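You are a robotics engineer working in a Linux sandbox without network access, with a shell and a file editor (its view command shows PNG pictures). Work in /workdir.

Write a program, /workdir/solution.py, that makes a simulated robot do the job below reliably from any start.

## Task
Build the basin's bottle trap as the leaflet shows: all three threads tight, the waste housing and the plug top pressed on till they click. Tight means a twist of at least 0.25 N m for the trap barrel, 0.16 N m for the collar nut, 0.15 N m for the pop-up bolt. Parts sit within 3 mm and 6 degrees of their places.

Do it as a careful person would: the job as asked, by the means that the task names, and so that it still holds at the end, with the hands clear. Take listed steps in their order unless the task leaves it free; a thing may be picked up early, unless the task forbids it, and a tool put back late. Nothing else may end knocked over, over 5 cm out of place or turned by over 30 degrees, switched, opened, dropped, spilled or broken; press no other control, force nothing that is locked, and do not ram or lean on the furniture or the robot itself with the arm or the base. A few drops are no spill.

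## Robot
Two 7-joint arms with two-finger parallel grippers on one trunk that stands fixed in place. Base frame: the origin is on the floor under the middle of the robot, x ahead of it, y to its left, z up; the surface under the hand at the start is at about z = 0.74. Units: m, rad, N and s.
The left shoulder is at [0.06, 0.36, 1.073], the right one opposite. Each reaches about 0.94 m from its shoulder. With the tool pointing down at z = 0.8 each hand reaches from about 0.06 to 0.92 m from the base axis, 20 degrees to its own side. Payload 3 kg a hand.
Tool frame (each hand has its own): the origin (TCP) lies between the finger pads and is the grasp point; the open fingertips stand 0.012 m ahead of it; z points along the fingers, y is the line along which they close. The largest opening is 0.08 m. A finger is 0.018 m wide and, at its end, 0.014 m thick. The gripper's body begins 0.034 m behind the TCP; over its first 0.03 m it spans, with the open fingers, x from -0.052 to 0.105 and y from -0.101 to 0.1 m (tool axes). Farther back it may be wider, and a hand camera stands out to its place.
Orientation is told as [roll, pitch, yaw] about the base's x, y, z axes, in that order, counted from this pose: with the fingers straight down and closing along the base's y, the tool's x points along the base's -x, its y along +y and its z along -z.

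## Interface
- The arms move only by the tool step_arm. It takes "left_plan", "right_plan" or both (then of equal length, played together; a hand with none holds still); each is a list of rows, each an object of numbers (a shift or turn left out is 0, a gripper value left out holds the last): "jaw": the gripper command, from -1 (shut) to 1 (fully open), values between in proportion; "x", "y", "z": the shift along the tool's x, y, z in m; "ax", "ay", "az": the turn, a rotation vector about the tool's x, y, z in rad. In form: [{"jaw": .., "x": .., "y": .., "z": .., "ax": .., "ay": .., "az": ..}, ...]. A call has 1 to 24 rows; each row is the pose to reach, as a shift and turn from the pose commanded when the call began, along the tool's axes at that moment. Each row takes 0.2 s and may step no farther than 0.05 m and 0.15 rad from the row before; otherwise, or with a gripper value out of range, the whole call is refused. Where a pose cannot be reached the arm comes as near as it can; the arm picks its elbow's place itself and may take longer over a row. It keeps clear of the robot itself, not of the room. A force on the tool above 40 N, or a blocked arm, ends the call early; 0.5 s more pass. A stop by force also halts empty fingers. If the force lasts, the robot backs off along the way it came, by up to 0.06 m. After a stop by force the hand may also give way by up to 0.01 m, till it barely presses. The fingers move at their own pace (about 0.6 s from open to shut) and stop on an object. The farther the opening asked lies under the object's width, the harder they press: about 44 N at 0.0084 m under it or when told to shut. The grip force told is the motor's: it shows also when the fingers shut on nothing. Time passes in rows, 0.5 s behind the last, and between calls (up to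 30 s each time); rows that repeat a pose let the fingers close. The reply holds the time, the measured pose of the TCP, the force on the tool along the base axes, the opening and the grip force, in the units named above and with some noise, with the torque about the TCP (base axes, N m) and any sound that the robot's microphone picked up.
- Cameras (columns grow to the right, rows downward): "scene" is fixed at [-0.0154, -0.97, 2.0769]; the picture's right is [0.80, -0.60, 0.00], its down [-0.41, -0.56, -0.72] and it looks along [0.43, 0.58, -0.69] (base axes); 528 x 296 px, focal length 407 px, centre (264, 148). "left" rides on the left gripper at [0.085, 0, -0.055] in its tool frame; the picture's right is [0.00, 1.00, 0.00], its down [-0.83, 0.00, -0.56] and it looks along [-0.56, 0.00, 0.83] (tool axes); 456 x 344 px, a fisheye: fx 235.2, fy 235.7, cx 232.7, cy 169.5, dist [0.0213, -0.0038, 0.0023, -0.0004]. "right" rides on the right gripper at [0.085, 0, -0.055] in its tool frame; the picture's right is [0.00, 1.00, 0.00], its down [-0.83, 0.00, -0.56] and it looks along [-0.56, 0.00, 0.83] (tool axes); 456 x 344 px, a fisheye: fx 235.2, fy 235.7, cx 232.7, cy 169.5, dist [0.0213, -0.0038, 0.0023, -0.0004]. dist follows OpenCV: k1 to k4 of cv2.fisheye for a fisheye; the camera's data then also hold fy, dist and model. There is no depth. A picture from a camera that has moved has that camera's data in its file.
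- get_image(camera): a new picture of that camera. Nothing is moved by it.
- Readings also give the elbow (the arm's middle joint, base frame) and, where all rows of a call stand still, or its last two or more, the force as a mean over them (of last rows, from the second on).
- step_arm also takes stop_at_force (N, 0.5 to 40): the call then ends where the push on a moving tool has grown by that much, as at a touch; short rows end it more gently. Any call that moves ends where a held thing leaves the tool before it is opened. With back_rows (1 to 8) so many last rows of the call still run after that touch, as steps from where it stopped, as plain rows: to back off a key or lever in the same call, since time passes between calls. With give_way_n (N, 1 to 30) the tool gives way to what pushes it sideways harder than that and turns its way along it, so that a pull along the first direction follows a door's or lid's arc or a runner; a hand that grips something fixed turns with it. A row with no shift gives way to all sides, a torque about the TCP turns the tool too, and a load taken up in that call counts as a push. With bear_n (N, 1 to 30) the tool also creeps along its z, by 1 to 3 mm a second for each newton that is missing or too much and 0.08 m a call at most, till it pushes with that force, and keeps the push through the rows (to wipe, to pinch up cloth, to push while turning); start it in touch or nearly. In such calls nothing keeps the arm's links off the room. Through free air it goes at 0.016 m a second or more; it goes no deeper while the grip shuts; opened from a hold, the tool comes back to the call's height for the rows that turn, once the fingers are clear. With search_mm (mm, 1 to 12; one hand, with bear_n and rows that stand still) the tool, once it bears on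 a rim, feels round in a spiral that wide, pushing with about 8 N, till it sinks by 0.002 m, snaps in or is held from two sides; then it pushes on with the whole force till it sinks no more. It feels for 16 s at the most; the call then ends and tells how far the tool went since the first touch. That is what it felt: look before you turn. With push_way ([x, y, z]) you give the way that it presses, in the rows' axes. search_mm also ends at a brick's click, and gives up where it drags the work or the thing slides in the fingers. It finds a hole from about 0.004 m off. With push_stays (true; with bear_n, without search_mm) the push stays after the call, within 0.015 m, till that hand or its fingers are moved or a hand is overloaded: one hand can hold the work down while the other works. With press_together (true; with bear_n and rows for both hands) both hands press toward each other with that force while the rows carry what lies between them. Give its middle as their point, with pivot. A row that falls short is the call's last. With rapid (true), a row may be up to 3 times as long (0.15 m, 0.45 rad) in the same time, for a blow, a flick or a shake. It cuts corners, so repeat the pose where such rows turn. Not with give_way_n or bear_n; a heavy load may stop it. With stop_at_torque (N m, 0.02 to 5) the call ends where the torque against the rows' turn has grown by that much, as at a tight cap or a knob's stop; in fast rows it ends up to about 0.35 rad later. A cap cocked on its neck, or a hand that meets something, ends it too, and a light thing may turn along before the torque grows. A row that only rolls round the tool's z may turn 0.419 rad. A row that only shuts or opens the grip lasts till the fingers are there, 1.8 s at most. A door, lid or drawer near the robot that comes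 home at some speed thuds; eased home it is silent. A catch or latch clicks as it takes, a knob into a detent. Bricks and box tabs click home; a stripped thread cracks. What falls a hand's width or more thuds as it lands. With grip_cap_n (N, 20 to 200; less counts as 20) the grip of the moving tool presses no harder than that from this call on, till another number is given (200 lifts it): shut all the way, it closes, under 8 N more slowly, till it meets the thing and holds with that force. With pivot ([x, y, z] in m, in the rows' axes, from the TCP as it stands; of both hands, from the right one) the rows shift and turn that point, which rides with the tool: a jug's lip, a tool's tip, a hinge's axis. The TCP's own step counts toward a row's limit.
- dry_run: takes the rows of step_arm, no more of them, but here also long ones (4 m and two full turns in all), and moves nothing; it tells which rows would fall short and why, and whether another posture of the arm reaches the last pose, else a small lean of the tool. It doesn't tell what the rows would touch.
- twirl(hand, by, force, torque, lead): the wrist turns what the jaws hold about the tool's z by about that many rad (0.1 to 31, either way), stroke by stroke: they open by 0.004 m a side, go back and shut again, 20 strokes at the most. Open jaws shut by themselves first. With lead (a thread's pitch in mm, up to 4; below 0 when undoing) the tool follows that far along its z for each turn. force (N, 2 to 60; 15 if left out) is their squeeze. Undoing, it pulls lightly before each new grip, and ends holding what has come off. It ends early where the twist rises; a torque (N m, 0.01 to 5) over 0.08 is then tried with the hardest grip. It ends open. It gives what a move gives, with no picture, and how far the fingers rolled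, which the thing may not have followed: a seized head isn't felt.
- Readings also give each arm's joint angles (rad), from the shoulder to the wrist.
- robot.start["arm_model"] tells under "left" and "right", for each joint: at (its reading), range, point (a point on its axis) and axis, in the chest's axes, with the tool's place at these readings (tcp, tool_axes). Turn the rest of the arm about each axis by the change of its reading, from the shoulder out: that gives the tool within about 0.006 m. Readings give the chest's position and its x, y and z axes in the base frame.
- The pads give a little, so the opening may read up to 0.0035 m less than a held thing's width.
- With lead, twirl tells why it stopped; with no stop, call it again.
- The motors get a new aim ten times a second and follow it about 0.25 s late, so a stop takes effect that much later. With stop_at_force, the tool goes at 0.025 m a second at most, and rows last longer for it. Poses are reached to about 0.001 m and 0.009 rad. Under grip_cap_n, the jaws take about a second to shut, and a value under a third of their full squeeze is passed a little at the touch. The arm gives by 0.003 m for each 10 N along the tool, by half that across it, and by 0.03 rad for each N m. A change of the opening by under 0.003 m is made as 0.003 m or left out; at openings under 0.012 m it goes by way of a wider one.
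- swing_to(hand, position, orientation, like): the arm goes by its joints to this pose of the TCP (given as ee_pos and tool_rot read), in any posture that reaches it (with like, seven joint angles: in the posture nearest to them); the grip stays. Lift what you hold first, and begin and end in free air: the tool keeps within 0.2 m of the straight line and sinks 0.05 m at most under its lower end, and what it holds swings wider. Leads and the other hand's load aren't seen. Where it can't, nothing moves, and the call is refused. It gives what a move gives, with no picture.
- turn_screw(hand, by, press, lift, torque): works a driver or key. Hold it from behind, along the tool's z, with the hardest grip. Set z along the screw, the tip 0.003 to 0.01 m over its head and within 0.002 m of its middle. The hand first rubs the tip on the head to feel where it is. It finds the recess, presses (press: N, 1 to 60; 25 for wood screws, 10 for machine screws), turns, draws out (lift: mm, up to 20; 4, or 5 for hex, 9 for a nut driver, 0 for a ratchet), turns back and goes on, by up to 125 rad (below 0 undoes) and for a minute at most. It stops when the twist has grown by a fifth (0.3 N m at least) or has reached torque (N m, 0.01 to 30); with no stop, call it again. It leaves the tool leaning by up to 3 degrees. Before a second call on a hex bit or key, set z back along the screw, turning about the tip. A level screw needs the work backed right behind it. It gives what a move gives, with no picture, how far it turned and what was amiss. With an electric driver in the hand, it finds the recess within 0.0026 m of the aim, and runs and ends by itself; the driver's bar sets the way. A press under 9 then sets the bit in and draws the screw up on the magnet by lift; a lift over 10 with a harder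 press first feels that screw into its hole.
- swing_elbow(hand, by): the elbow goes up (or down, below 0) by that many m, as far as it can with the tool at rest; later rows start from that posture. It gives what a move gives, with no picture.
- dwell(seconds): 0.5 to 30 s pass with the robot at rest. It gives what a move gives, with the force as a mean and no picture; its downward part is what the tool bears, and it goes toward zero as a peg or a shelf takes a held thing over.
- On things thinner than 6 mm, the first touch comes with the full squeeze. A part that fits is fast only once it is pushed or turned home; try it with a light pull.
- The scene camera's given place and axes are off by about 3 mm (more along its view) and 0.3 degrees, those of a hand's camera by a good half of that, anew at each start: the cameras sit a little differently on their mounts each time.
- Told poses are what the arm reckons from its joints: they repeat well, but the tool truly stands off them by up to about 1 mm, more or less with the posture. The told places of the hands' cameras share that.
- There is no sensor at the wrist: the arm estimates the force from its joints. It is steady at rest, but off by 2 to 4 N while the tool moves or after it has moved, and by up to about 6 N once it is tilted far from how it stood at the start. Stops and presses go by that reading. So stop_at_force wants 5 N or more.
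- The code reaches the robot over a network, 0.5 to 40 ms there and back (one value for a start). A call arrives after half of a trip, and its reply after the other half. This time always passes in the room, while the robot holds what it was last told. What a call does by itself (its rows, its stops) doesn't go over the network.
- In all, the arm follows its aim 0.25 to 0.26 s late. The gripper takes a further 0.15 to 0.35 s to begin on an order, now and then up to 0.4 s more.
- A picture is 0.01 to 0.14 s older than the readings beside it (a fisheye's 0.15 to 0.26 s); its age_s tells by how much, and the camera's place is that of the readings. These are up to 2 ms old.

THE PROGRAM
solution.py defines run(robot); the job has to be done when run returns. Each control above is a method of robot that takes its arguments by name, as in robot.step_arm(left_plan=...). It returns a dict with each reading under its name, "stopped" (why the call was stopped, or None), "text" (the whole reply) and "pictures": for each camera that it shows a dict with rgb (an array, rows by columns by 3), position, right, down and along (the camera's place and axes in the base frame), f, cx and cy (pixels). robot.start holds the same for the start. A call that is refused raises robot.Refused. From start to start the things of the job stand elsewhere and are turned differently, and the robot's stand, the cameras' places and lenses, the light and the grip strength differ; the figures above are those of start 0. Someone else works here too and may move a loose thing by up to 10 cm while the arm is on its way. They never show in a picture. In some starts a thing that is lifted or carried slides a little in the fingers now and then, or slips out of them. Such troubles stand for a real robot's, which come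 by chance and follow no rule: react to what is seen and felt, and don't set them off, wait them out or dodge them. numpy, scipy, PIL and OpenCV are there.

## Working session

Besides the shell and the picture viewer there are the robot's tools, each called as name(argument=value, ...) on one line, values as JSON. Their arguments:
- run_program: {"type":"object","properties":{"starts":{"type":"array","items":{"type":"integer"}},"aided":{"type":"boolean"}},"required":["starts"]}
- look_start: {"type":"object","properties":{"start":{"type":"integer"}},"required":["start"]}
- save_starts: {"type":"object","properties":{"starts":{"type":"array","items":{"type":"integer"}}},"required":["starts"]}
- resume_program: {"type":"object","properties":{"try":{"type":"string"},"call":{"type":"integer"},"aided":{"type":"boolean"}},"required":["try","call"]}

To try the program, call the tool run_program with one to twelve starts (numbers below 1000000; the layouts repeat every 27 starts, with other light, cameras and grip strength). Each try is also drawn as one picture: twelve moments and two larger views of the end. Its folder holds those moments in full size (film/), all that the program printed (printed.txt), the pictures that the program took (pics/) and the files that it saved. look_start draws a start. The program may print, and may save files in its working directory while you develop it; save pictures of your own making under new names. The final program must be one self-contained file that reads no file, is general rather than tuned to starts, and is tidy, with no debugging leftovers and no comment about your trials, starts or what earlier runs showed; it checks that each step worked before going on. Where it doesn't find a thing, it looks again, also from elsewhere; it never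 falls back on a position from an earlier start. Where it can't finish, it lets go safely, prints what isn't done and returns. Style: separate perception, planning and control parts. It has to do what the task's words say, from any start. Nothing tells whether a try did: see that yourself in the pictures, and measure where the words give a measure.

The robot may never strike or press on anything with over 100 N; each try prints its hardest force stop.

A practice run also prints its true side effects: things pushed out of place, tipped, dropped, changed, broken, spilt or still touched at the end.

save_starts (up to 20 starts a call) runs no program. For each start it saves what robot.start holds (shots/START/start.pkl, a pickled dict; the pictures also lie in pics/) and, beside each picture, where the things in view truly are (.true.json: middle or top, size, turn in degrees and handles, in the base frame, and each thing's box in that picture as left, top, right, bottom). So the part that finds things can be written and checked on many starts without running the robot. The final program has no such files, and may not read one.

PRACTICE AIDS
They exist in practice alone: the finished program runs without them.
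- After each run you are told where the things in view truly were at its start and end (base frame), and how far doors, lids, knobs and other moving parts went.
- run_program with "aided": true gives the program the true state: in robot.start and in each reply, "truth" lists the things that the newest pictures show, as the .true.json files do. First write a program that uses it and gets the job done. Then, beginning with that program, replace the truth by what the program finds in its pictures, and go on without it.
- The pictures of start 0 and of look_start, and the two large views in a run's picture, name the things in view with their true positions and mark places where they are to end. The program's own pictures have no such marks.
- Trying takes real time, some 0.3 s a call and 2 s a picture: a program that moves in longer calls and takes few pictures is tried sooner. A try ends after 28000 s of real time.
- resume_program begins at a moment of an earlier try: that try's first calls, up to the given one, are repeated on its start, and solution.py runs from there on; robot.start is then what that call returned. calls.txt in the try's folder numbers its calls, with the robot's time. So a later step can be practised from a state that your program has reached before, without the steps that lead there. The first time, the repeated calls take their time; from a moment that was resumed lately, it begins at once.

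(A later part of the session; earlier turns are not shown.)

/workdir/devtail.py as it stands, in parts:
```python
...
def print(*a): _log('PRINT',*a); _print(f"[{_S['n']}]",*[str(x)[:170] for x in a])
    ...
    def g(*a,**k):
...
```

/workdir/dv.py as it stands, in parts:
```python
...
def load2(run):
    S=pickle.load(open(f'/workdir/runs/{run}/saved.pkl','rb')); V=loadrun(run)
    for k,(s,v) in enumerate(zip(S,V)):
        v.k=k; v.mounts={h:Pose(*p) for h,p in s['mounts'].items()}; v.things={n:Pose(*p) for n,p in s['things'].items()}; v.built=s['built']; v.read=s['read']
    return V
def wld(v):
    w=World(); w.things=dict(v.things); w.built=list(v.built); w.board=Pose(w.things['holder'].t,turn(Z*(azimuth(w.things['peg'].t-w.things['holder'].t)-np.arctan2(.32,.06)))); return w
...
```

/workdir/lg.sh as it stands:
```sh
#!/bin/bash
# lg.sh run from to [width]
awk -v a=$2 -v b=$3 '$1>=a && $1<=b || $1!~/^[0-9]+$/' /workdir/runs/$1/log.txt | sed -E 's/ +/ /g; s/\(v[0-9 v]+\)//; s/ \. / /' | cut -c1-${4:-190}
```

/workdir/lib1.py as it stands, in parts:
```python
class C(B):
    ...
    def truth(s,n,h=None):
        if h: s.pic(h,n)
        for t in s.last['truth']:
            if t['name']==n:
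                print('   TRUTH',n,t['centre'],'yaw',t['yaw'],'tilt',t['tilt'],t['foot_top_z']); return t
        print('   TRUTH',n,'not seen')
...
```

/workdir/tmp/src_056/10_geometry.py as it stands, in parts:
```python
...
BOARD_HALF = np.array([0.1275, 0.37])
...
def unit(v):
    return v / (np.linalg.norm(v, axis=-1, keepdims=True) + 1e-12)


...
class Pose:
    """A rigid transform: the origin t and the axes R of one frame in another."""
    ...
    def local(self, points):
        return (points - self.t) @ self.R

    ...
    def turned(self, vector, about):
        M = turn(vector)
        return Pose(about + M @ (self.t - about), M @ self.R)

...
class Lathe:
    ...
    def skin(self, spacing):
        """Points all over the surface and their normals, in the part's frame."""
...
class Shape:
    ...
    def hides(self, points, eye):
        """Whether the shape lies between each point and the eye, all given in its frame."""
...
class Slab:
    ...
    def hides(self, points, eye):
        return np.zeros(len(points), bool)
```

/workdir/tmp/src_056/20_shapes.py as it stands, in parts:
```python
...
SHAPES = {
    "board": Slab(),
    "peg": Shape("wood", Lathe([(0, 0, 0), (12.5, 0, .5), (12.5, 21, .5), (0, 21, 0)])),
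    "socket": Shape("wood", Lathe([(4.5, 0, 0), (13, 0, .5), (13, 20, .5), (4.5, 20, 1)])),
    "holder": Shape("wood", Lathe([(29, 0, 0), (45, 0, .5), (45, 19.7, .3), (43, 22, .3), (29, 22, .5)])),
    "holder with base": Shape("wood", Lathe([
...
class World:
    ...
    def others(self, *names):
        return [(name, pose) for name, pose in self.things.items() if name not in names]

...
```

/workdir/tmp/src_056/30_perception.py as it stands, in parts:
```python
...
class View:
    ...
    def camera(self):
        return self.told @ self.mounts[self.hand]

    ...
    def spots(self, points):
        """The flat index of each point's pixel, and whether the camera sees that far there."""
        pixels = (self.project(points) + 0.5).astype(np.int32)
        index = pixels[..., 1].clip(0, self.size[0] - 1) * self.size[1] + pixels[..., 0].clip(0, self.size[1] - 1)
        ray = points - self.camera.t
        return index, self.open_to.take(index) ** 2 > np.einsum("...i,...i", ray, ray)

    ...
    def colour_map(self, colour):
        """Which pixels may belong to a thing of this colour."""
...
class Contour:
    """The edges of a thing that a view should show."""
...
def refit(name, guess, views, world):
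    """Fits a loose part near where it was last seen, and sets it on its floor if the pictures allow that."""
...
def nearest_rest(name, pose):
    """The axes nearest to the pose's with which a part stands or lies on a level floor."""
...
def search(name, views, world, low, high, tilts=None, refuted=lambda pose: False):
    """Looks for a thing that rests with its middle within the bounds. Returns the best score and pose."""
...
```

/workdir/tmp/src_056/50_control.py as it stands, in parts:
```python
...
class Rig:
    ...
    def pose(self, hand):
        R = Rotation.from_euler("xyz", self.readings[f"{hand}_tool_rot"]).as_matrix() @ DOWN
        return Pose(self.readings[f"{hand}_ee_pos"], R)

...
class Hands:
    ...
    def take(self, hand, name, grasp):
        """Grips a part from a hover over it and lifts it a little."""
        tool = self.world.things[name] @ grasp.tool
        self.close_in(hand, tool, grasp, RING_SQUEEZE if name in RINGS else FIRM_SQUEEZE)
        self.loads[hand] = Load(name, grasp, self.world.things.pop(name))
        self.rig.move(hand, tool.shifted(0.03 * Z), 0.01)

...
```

```bash
cd /workdir; grep -n 'class Shape' -A52 src/10_geometry.py; grep -n 'class Lathe' -A30 src/10_geometry.py
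```

```text
206:class Shape:
207-    """A thing's form and colour. Its frame has the origin at the foot and z along its axis."""
208-
209-    def __init__(self, colour, *lathes):
210-        self.colour, self.lathes = colour, lathes
211-        self.height, self.radius = lathes[0].z.max(), lathes[0].r.max()
212-        self.middle = self.height / 2 * Z
213-        skins = [lathe.skin(0.005) for lathe in lathes]
214-        self.skin, self.normals = (np.concatenate(columns) for columns in zip(*skins))
215-        self.body = skins[0][0]
216-        self.bound = np.linalg.norm(self.skin - self.middle, axis=1).max() + 0.003
217-        self.round = len(lathes) == 1
218-
219-    def distance(self, points):
220-        return np.minimum.reduce([lathe.distance(points) for lathe in self.lathes])
221-
222-    def hides(self, points, eye):
223-        """Whether the shape lies between each point and the eye, all given in its frame."""
224-        ray = unit(eye - points)
225-        along = ((self.middle - points) * ray).sum(axis=1)
226-        aside = np.linalg.norm(points + along[:, None] * ray - self.middle, axis=1)
227-        near = np.flatnonzero((aside < self.bound) & (along > -self.bound))
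228-        steps = np.maximum(along[near] - self.bound, 0.001)[:, None] + np.arange(0, 2 * self.bound, 0.002)
229-        hidden = np.zeros(len(points), bool)
230-        marched = points[near, None] + steps[..., None] * ray[near, None]
231-        hidden[near] = (self.distance(marched) < -0.0004).any(axis=1)
232-        return hidden
233-
234-    def edges(self, eye, stride):
235-        found = [lathe.edges(eye, stride) for lathe in self.lathes]
236-        points, tangents, weights = (np.concatenate(columns) for columns in zip(*found))
237-        seen = ~self.hides(points, eye)
238-        return points[seen], tangents[seen], weights[seen]
239-
240-
241-class Slab:
242-    """The outline of the board's top, with its frame at the middle of the top."""
243-
244-    colour, middle, bound = None, np.zeros(3), 0.4
245-
246-    def edges(self, eye, stride):
247-        points, tangents = [], []
248-        for along, across in ((0, 1), (1, 0)):
249-            for side in (-1, 1):
250-                run = np.arange(0.01 - BOARD_HALF[along], BOARD_HALF[along] - 0.01, 0.006)
251-                points.append(run[:, None] * np.eye(3)[along] + side * BOARD_HALF[across] * np.eye(3)[across])
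252-                tangents.append(np.tile(np.eye(3)[along], (len(run), 1)))
253-        points = np.concatenate(points)
254-        return points, np.concatenate(tangents), np.full(len(points), 0.5)
255-
256-    def hides(self, points, eye):
257-        return np.zeros(len(points), bool)
124:class Lathe:
125-    """A solid of revolution.
126-
127-    Its outline runs counter-clockwise through (radius, height, weight) in mm; the weight says how
128-    much the rim at that corner counts as an edge in a picture.
129-    """
130-
131-    CELL, BORDER, STEP = 0.0005, 0.02, 0.0015
132-
133-    def __init__(self, outline, frame=Pose()):
134-        corners = np.array(outline, float)
135-        self.frame = frame
136-        self.r, self.z, self.weight = corners[:, 0] / 1000, corners[:, 1] / 1000, corners[:, 2]
137-        self.dr, self.dz = np.roll(self.r, -1) - self.r, np.roll(self.z, -1) - self.z
138-        length = np.hypot(self.dr, self.dz)
139-        self.nr, self.nz = self.dz / length, -self.dr / length
140-        counts = (2 * np.pi * self.r / self.STEP).astype(int)
141-        self.rim = np.repeat(np.arange(len(counts)), counts)
142-        self.rim_angle = np.concatenate([np.linspace(0, 2 * np.pi, n, endpoint=False) for n in counts])
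143-        counts = np.where(self.nr > 0.3, (length / self.STEP).astype(int), 0)
144-        self.wall = np.repeat(np.arange(len(counts)), counts)
145-        self.wall_share = np.concatenate([(np.arange(n) + 0.5) / max(n, 1) for n in counts])
146-        self.field = self._distance_field()
147-
148-    def _distance_field(self):
149-        r, z = np.meshgrid(np.arange(0, self.r.max() + self.BORDER, self.CELL),
150-                           np.arange(self.z.min() - self.BORDER, self.z.max() + self.BORDER, self.CELL))
151-        nearest, inside = np.full(r.shape, np.inf), np.zeros(r.shape, bool)
152-        for r0, z0, dr, dz in zip(self.r, self.z, self.dr, self.dz):
153-            if r0 == 0 and dr == 0:
154-                continue
```

```bash
cd /workdir; ./lg.sh 056_start304 855 935 200 | grep -v 'travel\|_leave\|look_at\|swing\|feel' | head -60
```

```text
 857 1274 grip right 0.0216 200 -> None w0.0206 f38.2 
 859 1276 fit_held bolt <21.0 0.0 3.0 t90.0 x-63>  -> (0.3316 <21.0 -0.1 3.2 t90.2 x-0>) d[0.0, -0.0001, 0.0002] a0.004 mid[0.706, -0.3104, 0.7884] TRUTH [0.706, -0.311, 0.788] t90 y96.0 
 859 1276 hold_as right <21.0 -0.1 3.2 t90.2 x-0>
 859 1276 set_down right [96]
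 861 1286 STOPPED stopped in row 14 (right hand): the held thing left the tool; the commanded pose is now the measured one
 861 1286 PRINT While fitting the bolt: stopped in row 14 (right hand): the held thing left the tool; the commanded pose is now the measured one
 861 1286 recover
 861 1286 let_go right 0.0396 0.04
 863 1289 relocate bolt [0.6166, -0.3792, 0.8961]
 863 1289 find bolt [0.6166, -0.3792, 0.8961]
 870 1296 search bolt  [0.4866, -0.5092] [0.7466, -0.2492] -> (0.5687 <643.0 -504.3 747.4 t90.6 x-47>) mid[0.6392, -0.4745, 0.7471] TRUTH [0.638, -0.478, 0.751] t90 y7.0 
 870 1296 ===== bolt real2176 cpu189
 870 1296 inspect bolt
 876 1302 refit bolt <643.0 -504.3 751.3 t90.6 x97>  -> (0.5372 <642.6 -504.9 749.0 t90.2 x99>) mid[0.6393, -0.4751, 0.7489] TRUTH [0.638, -0.478, 0.751] t90 y7.0 
 876 1302 search bolt  [0.6142, -0.4995] [0.6642, -0.4495] -> (0.5436 <642.6 -504.9 749.0 t90.2 x-91>) mid[0.6393, -0.4751, 0.7489] TRUTH [0.638, -0.478, 0.751] t90 y7.0 
 879 1307 thread_ripple <643.2 -504.6 749.6 t91.2 x97> v166 -> 2.478 
 879 1307 thread_ripple <635.9 -445.1 748.4 t88.8 x97> v166 -> 0.1267 
 879 1307 to_trap bolt -> Carry(1.9 right G<3.0 -0.0 41.5 t90.0 x180>w0.022) 
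 883 1312 refit bolt <642.6 -504.9 751.0 t90.2 x96>  -> (0.6625 <642.8 -508.8 744.3 t90.9 x97>) mid[0.6392, -0.479, 0.7438] TRUTH [0.638, -0.478, 0.751] t90 y7.0 
 883 1312 PRINT While fitting the bolt: the bolt rests otherwise than was thought
 883 1312 recover
 883 1312 relocate bolt [0.6392, -0.479, 0.7438]
 883 1312 find bolt [0.6392, -0.479, 0.7438]
 890 1320 search bolt  [0.5092, -0.609] [0.7692, -0.349] -> (0.5177 <642.8 -505.9 748.3 t87.7 x97>) mid[0.6389, -0.4762, 0.7495] TRUTH [0.638, -0.478, 0.751] t90 y7.0 
 890 1320 ===== bolt real2199 cpu192
 890 1320 inspect bolt
 896 1326 refit bolt <642.8 -505.9 750.2 t87.7 x-83>  -> (0.5458 <642.0 -505.5 750.5 t90.0 x13>) mid[0.6388, -0.4757, 0.7505] TRUTH [0.638, -0.478, 0.751] t90 y7.0 
 896 1326 search bolt  [0.6139, -0.5012] [0.6639, -0.4512] -> (0.5708 <643.1 -505.2 748.9 t88.4 x102>) mid[0.6393, -0.4754, 0.7497] TRUTH [0.638, -0.478, 0.751] t90 y7.0 
 899 1332 thread_ripple <642.8 -504.6 749.8 t91.0 x96> v172 -> 3.016 
 899 1332 thread_ripple <635.7 -445.0 748.8 t89.0 x97> v172 -> 0.1223 
 899 1332 to_trap bolt -> Carry(5.7 right G<2.9 -0.0 43.8 t102.0 x180>w0.022) 
 903 1338 refit bolt <643.1 -505.2 750.4 t88.4 x-83>  -> (0.6361 <643.3 -511.0 744.2 t90.8 x99>) mid[0.6393, -0.4813, 0.7438] TRUTH [0.638, -0.478, 0.751] t90 y7.0 
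 903 1338 PRINT While fitting the bolt: the bolt rests otherwise than was thought
 903 1338 recover
 903 1338 relocate bolt [0.6393, -0.4813, 0.7438]
 903 1338 find bolt [0.6393, -0.4813, 0.7438]
 910 1345 search bolt  [0.5093, -0.6113] [0.7693, -0.3513] -> (0.5304 <643.3 -505.3 747.5 t86.4 x99>) mid[0.6391, -0.4756, 0.7493] TRUTH [0.638, -0.478, 0.751] t90 y7.0 
 910 1345 ===== bolt real2222 cpu195
 910 1345 inspect bolt
 916 1352 refit bolt <643.3 -505.3 749.8 t86.4 x-82>  -> (0.5315 <641.6 -505.4 750.5 t90.0 x7>) mid[0.6385, -0.4756, 0.7505] TRUTH [0.638, -0.478, 0.751] t90 y7.0 
 916 1352 search bolt  [0.6141, -0.5006] [0.6641, -0.4506] -> (0.5591 <643.0 -505.5 748.9 t88.9 x97>) mid[0.6392, -0.4758, 0.7494] TRUTH [0.638, -0.478, 0.751] t90 y7.0 
 919 1357 thread_ripple <642.3 -504.5 750.7 t91.9 x96> v178 -> 4.04 
 919 1357 thread_ripple <635.5 -444.9 748.7 t88.1 x96> v178 -> 0.1357 
 919 1357 to_trap bolt -> Carry(7.6 right G<9.2 2.5 41.5 t90.0 x-165>w0.022) 
 919 1357 move_aside bolt
 919 1357 inspect bolt
 919 1357 to_free_spot -> Carry(0.0 right G<3.0 -0.0 39.0 t90.0 x-0>w0.0216) cpu3
 923 1365 refit bolt <643.0 -505.5 750.5 t88.9 x-83>  -> (0.4918 <643.2 -505.5 750.5 t90.0 x52>) mid[0.6393, -0.4757, 0.7505] TRUTH [0.638, -0.478, 0.751] t90 y7.0 
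 926 1367 refit bolt <643.2 -505.5 750.5 t90.0 x52>  -> (0.4628 <643.1 -505.5 750.5 t90.0 x47>) mid[0.6394, -0.4757, 0.7505] TRUTH [0.638, -0.478, 0.751] t90 y7.0 
 926 1367 take right bolt G<3.0 -0.0 39.0 t90.0 x-0>w0.0216
 930 1373 grip right 0.0216 200 -> None w0.0206 f38.2 
 932 1375 fit_held bolt <39.0 0.0 3.0 t90.0 x-63>  -> (0.3235 <38.9 -0.1 2.7 t89.6 x180>) d[-0.0001, -0.0001, -0.0003] a0.007 mid[0.6397, -0.4752, 0.7809] TRUTH [0.64, -0.477, 0.782] t90 y10.0 
 932 1375 hold_as right <38.9 -0.1 2.7 t89.6 x180>
 932 1375 set_down right [96]
```

```bash
cd /workdir; cat > tmp/ew.py <<'EOF'
exec(open('/workdir/dv.py').read())
import re,sys
def outlet_share(pose,views,others):
    shape=SHAPES['barrel']; n=len(shape.body); m=s=0
    for v in views:
        eye=v.camera.t; sk,no=shape.skin[n:],shape.normals[n:]
        pts=pose(sk[((unit(pose.local(eye)-sk)*no).sum(1)>0.3)&(sk[:,0]>0.035)])
        for t,p in (('barrel',pose),*others): pts=pts[~SHAPES[t].hides(p.local(pts),p.local(eye))]
        i,seen=v.spots(pts); m+=(seen&v.colour_map('white').take(i)).sum(); s+=seen.sum()
    return m/(s+1),s
for run in sorted(glob.glob('/workdir/runs/05[16]_start*'))[int(sys.argv[1])::2]:
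    run=run.split('/')[-1]; V=load2(run); L=open(f'/workdir/runs/{run}/log.txt').read().split('\n')
    for k,l in enumerate(L):
        if re.search(r' inspect barrel',l):
            m=next((re.search(r'refit barrel <[^>]*> \((v[^)]*)\)',x) for x in L[k+1:k+14] if 'refit barrel' in x),None)
            if not m or ' ' not in m.group(1): continue
            vs=[V[int(a[1:])] for a in m.group(1).split()]; w=wld(vs[-1]); g=w.things['barrel']
            if g.tilt<1: continue
            tr=next((v.raw['barrel'] for v in vs if 'barrel' in v.raw),None)
            out=[]
            for p in (g,Pose(g.t,nearest_rest('barrel',g.turned(np.pi*g.axis,g.t)))):
                sc,q=refit('barrel',p,vs,w); err=np.linalg.norm(q(SHAPES['barrel'].middle+0.0175*X)-tr['centre'])
                mer=sc*sum(Contour(v,'barrel',q).weights.sum() for v in vs)**0.3
                o=outlet_share(q,vs,w.others('barrel'))
                out.append((err,f'err{err*1000:.0f} s{sc:.2f} m{mer:.2f} col{o[0]:.2f}/{o[1]}'))
            print(run,*[o[1]+' |' for o in sorted(out)],flush=True)
EOF
(python tmp/ew.py 0 > tmp/ew0.txt 2>&1 &) ; python tmp/ew.py 1 > tmp/ew1.txt 2>&1; sleep 15; cat tmp/ew0.txt tmp/ew1.txt
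```

```text
051_start270 err1 s0.66 m4.35 col0.90/95 | err34 s0.57 m3.82 col0.15/90 |
051_start270 err1 s0.59 m4.07 col0.90/104 | err34 s0.53 m3.70 col0.28/96 |
051_start270 err1 s0.63 m4.24 col0.90/98 | err34 s0.55 m3.75 col0.44/97 |
051_start273 err2 s0.59 m4.10 col0.87/102 | err35 s0.55 m3.77 col0.01/94 |
051_start275 err3 s0.54 m3.65 col0.94/102 | err35 s0.44 m2.84 col0.00/95 |
051_start280 err1 s0.49 m3.34 col0.90/98 | err34 s0.39 m2.51 col0.99/70 |
051_start283 err4 s0.58 m3.67 col0.96/94 | err33 s0.46 m2.96 col0.00/109 |
051_start292 err3 s0.64 m4.09 col0.91/98 | err34 s0.53 m3.39 col0.45/104 |
056_start299 err1 s0.55 m3.83 col0.97/103 | err34 s0.50 m3.45 col0.73/89 |
056_start305 err1 s0.58 m3.76 col0.93/96 | err34 s0.52 m3.36 col0.00/98 |
056_start309 err1 s0.61 m3.84 col0.82/97 | err35 s0.49 m3.16 col0.83/94 |
056_start312 err1 s0.51 m3.53 col0.85/100 | err35 s0.48 m3.28 col0.00/97 |
056_start314 err1 s0.59 m3.93 col0.89/105 | err35 s0.53 m3.41 col0.00/95 |
056_start317 err1 s0.60 m3.80 col0.97/91 | err33 s0.46 m3.01 col0.96/98 |
051_start271 err1 s0.53 m3.41 col0.93/104 | err35 s0.42 m2.76 col0.51/99 |
051_start274 err1 s0.51 m3.43 col0.94/94 | err35 s0.43 m2.89 col0.00/97 |
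051_start276 err1 s0.58 m3.87 col0.86/102 | err34 s0.53 m3.35 col0.69/102 |
051_start281 err3 s0.53 m3.50 col0.94/111 | err33 s0.50 m3.32 col0.00/102 |
051_start281 err2 s0.56 m3.56 col0.97/35 | err34 s0.37 m2.57 col0.01/132 |
051_start281 err1 s0.61 m3.85 col0.84/94 | err36 s0.51 m3.28 col0.28/100 |
051_start289 err1 s0.58 m3.62 col0.92/100 | err34 s0.45 m2.91 col0.23/105 |
051_start294 err2 s0.59 m3.89 col0.86/100 | err32 s0.54 m3.38 col0.96/91 |
056_start304 err2 s0.48 m3.21 col0.88/101 | err32 s0.41 m2.75 col0.48/96 |
056_start306 err2 s0.51 m3.24 col0.97/103 | err34 s0.42 m2.68 col0.42/101 |
056_start311 err1 s0.54 m3.45 col0.71/101 | err34 s0.46 m2.95 col0.02/96 |
056_start313 err2 s0.45 m3.05 col0.99/88 | err34 s0.24 m1.66 col0.99/98 |
056_start315 err1 s0.57 m3.85 col0.91/98 | err35 s0.53 m3.55 col0.13/104 |
056_start322 err1 s0.59 m3.72 col0.86/94 | err34 s0.46 m3.09 col0.03/102 |
```

```bash
cd /workdir; for f in runs/05[16]_start*/log.txt; do echo -n "$f "; grep -A1 'TEXT heard.*\(snap\|click\)' $f | grep push | sed 's/.*F\[[^,]*,[^,]*, *\([^]]*\)\].*/\1/' | tr '\n' ' '; echo -n " | before: ";  grep -B1 'TEXT heard.*\(snap\|click\)' $f | grep push | sed 's/.*F\[[^,]*,[^,]*, *\([^]]*\)\].*/\1/' | tr '\n' ' '; echo; done
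cat > tmp/tb.py <<'EOF'
exec(open('/workdir/dv.py').read())
for run in ('051_start281','056_start322'):
    V=load2(run); v=next(v for v in V[8:] if 'tube' in v.raw); w=wld(V[16]); p=v.truth['tube']
    print(run, v.raw['tube'], p.axis, w.board.local(p(SHAPES['tube'].middle)), w.board.local(p.t), BOARD_HALF)
EOF
python tmp/tb.py
```

```text
runs/051_start270/log.txt 25.8 21.8  | before: 21.9 18.4 
runs/051_start271/log.txt  | before: 
runs/051_start273/log.txt 22.5 15.7  | before: 18.9 12.2 
runs/051_start274/log.txt 18.5 21.9  | before: 16.1 18.9 
runs/051_start275/log.txt 16.5 12.2  | before: 12.4 8.2 
runs/051_start276/log.txt 16.8 16.8  | before: 15.1 15.0 
runs/051_start280/log.txt 24.5 21.9  | before: 23.1 17.4 
runs/051_start281/log.txt 17.2 21.1  | before: 14.8 17.9 
runs/051_start283/log.txt 20.4 22.6  | before: 17.9 18.9 
runs/051_start289/log.txt 22.1 23.0  | before: 19.9 20.7 
runs/051_start292/log.txt 17.4 15.5  | before: 15.4 13.8 
runs/051_start294/log.txt  | before: 
runs/056_start299/log.txt 24.7 17.0  | before: 22.1 12.9 
runs/056_start304/log.txt 21.1 15.2  | before: 18.1 14.5 
runs/056_start305/log.txt 30.6 14.6  | before: 27.8 12.9 
runs/056_start306/log.txt 21.7 17.8  | before: 19.5 16.0 
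runs/056_start309/log.txt 19.2 20.3  | before: 15.8 18.2 
runs/056_start311/log.txt 24.7 21.9  | before: 22.5 18.4 
runs/056_start312/log.txt 18.3 20.8  | before: 16.1 16.3 
runs/056_start313/log.txt 21.0 16.5  | before: 17.8 14.6 
runs/056_start314/log.txt 20.8 15.1  | before: 17.6 13.3 
runs/056_start315/log.txt 23.1 13.1  | before: 20.8 12.0 
runs/056_start317/log.txt 22.8 22.2  | before: 21.8 17.7 
runs/056_start322/log.txt  | before: 
051_start281 {'name': 'dip tube', 'centre': [0.765, 0.402, 0.756], 'size': [0.032, 0.032, 0.098], 'yaw': 179.0, 'tilt': 90, 'foot_top_z': [0.737, 0.775]} [1.74524064e-02 9.99847695e-01 6.12323400e-17] [0.02437302 0.43306484 0.008     ] [0.02366824 0.3840699  0.008     ] [0.1275 0.37  ]
056_start322 {'name': 'dip tube', 'centre': [0.894, 0.385, 0.756], 'size': [0.032, 0.032, 0.098], 'yaw': 133.0, 'tilt': 90, 'foot_top_z': [0.734, 0.778]} [7.31353702e-01 6.81998360e-01 6.12323400e-17] [0.15210144 0.41599873 0.008     ] [0.1164118  0.38242418 0.008     ] [0.1275 0.37  ]
```

```bash
cd /workdir; grep -h 'PRINT While.*left the tool\|PRINT While.*no longer held' runs/0*/log.txt | sed 's/.*While //; s/:.*//' | sort | uniq -c; ls -d runs/0*_start* | wc -l; grep -l 'fitting the tube.*left the tool' runs/*/log.txt; for f in runs/0[345]*/log.txt; do n=$(grep -c 'STOPPED.*left the tool' $f); if [ $n -gt 0 ]; then echo -n "$f: "; grep 'PRINT While.*left the tool' $f | sed 's/ *\([0-9]*\) *\([0-9]*\).*While [a-z]* the \([a-z]*\).*/\3@\2/' | tr '\n' ' '; echo; fi; done
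```

```text
      4 fitting the barrel
      3 fitting the bolt
      5 fitting the flange
      4 fitting the gasket
      2 fitting the housing
      3 fitting the nut
      7 fitting the plug
      3 fitting the seal
      1 fitting the sieve
      2 fitting the tube
      2 fitting the washer
      1 moving the tube aside
136
runs/038_start22/log.txt
runs/051_start281/log.txt
runs/033_start5/log.txt: seal@177 
runs/034_start5/log.txt: barrel@206 
runs/036_start0/log.txt: seal@160 flange@1036 
runs/036_start10/log.txt: washer@1240 nut@1640 nut@1707 nut@1916 flange@2314 bolt@2400 
runs/036_start15/log.txt: tube@112 barrel@281 gasket@1215 
runs/036_start4/log.txt: barrel@240 flange@1119 
runs/036_start5/log.txt: flange@1020 
runs/038_start14/log.txt: housing@905 plug@1389 
runs/038_start22/log.txt: tube@693 gasket@1125 
runs/040_start20/log.txt: housing@799 plug@1277 plug@1504 
runs/040_start22/log.txt: plug@1414 
runs/040_start26/log.txt: sieve@201 
runs/040_start8/log.txt: gasket@1064 
runs/050_start20/log.txt: plug@1381 
runs/051_start270/log.txt: barrel@576 flange@1112 
runs/051_start281/log.txt: tube@554 plug@1374 
runs/056_start304/log.txt: seal@150 washer@674 bolt@1286 plug@1678 
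runs/056_start309/log.txt: bolt@1132 
runs/056_start311/log.txt: gasket@973 
```

```bash
cd /workdir; for r in 036_start15 038_start22 051_start281; do echo == $r; grep -B6 -A26 'PRINT While [a-z]* the tube.*left the tool' runs/$r/log.txt | grep 'tube\|travel.*t180\|STOP' | cut -c1-200 | head -16; done
```

```text
== 036_start15
  66    110   fit_held tube <37.7 0.0 80.3 t154.0 x163> v16 -> (0.6925 <38.5 -0.6 79.2 t152.2 x163>) d[0.0007, -0.0006, -0.0012] a0.031 mid[0.8377, 0.0397, 0.8274] TRUTH [0.838, 0.04, 0.827] t0 y-164.
  68    112    STOPPED stopped in row 5 (left hand): the held thing left the tool; the commanded pose is now the measured one
  68    112 PRINT While moving the tube aside: stopped in row 5 (left hand): the held thing left the tool; the commanded pose is now the measured one
  70    115  find tube [0.8215, 0.0645, 0.9067]
  70    115    travel left <768.5 78.7 930.2 t180.0 x165> 0.08
  77    123   search tube (v17 v18) . [0.6915, -0.0655] [0.9515, 0.1945] -> (0.6802 <838.6 38.6 748.1 t0.3 x-0>) mid[0.8384, 0.0385, 0.7971] TRUTH [0.838, 0.039, 0.797] t0 y-160.0 
  77    123 move_aside tube
  77    123  inspect tube
  77    123  to_free_spot . tube () -> Carry(0.8 left G<-1.3 0.3 88.7 t154.0 x165>w0.032)  
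  77    123  travel left <794.2 49.7 926.5 t153.8 x165> 0.044 (tube)
  81    132  refit tube <838.6 38.6 748.1 t0.3 x-0> (v19) . -> (0.6153 <837.5 39.0 748.0 t0.0 x0>) mid[0.8375, 0.039, 0.797] TRUTH [0.838, 0.039, 0.797] t0 y-160.0 
  81    132  travel left <815.6 44.2 881.7 t153.8 x165> 0.044 (tube)
  84    134  refit tube <837.5 39.0 748.0 t0.0 x0> (v19 v20) . -> (0.6735 <837.9 39.0 747.9 t0.0 x0>) mid[0.8379, 0.039, 0.7969] TRUTH [0.838, 0.039, 0.797] t0 y-160.0 
  84    134  take left tube G<-1.3 0.3 88.7 t154.0 x165>w0.032
  90    143   fit_held tube <37.7 0.0 80.3 t154.0 x163> v21 -> (0.6032 <36.3 -0.3 80.9 t156.2 x164>) d[-0.0014, -0.0003, 0.0005] a0.039 mid[0.8368, 0.0393, 0.8273] TRUTH [0.838, 0.039, 0.828] t0 y-160
  93    147   fit_held tube <36.3 -0.3 80.9 t156.2 x164> v22 -> (0.6692 <36.2 -0.5 80.7 t156.2 x164>) d[-0.0001, -0.0001, -0.0002] a0.002 mid[0.7614, 0.1643, 0.8267] TRUTH [0.763, 0.164, 0.827] t2 y-1
== 038_start22
 421    691 put_on left tube [24]
 422    691  fit_held tube <11.7 0.0 86.3 t172.0 x-0> v66 -> (0.6757 <11.5 -0.0 86.6 t172.3 x-0>) d[-0.0002, -0.0, 0.0002] a0.005 mid[0.8393, 0.3995, 0.8261] TRUTH [0.84, 0.4, 0.826] t0 y31.0 
 424    693   STOPPED stopped in row 5 (left hand): the held thing left the tool; the commanded pose is now the measured one
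 424    693 PRINT While fitting the tube: stopped in row 5 (left hand): the held thing left the tool; the commanded pose is now the measured one
 426    696  relocate tube [0.8391, 0.399, 0.9604]
 426    696   find tube [0.8391, 0.399, 0.9604]
 426    696     travel left <786.1 413.2 930.2 t180.0 x165> 0.08
 430    699     travel left <824.9 346.0 930.2 t180.0 x-105> 0.08
 433    703    search tube (v67 v68) . [0.7091, 0.269] [0.9691, 0.529] -> (0.5899 <842.0 397.3 746.7 t0.4 x-0>) mid[0.8416, 0.3972, 0.7957] TRUTH [0.841, 0.398, 0.797] t0 y25.0 
 433    703 ===== tube real1493 cpu214
 433    703 inspect tube
 433    703   travel left <840.5 392.9 874.7 t180.0 x-105> 0.08
 436    706   travel left <837.3 398.4 874.7 t180.0 x165> 0.08
 439    710  refit tube <842.0 397.3 748.1 t0.4 x-0> (v69 v70) . -> (0.5953 <841.4 397.7 747.8 t0.0 x-0>) mid[0.8413, 0.3977, 0.7968] TRUTH [0.841, 0.398, 0.797] t0 y25.0 
 439    710 to_trap . tube () -> Carry(0.4 left G<0.0 0.0 86.0 t180.0 x105>w0.032)  
 439    710 travel left <841.2 397.7 934.0 t180.0 x105> 0.044 (tube)
== 051_start281
 352    543 travel left <766.3 461.4 804.0 t155.0 x88> 0.044 (tube)
 355    545 refit tube <764.4 354.6 756.0 t90.0 x-91> (v61 v62) . -> (0.6899 <764.2 354.6 755.8 t90.0 x88>) mid[0.7654, 0.4036, 0.7558] TRUTH [0.765, 0.402, 0.756] t90 y179.0 
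 355    545 take left tube G<2.7 -0.0 87.2 t115.0 x180>w0.032
 361    554  STOPPED stopped in row 6 (left hand): the held thing left the tool; the commanded pose is now the measured one
 361    554 PRINT While fitting the tube: stopped in row 6 (left hand): the held thing left the tool; the commanded pose is now the measured one
 363    558  relocate tube [0.7665, 0.4421, 0.7892]
 363    558   find tube [0.7665, 0.4421, 0.7892]
 363    558     travel left <766.5 496.9 930.2 t180.0 x90> 0.08
 367    560     travel left <711.7 442.1 930.2 t180.0 x180> 0.08
 370    564    search tube (v63 v64) . [0.6365, 0.3121] [0.8965, 0.5721] -> (0.5696 <763.5 352.8 755.6 t90.5 x-91>) mid[0.7647, 0.4018, 0.7552] TRUTH [0.765, 0.402, 0.756] t90 y179.0 
 370    564 ===== tube real1457 cpu310
 370    564 inspect tube
 370    564   travel left <760.2 401.8 834.1 t180.0 x180> 0.08
 373    568   travel left <764.7 397.3 834.1 t180.0 x-90> 0.08
 376    572  refit tube <763.5 352.8 756.9 t90.5 x89> (v65 v66) . -> (0.6277 <764.0 352.7 755.8 t90.0 x9>) mid[0.765, 0.4017, 0.7558] TRUTH [0.765, 0.402, 0.756] t90 y179.0 
 376    572 to_trap . tube -> Carry(1.6 left G<2.7 -0.0 87.2 t115.0 x180>w0.032)  
```

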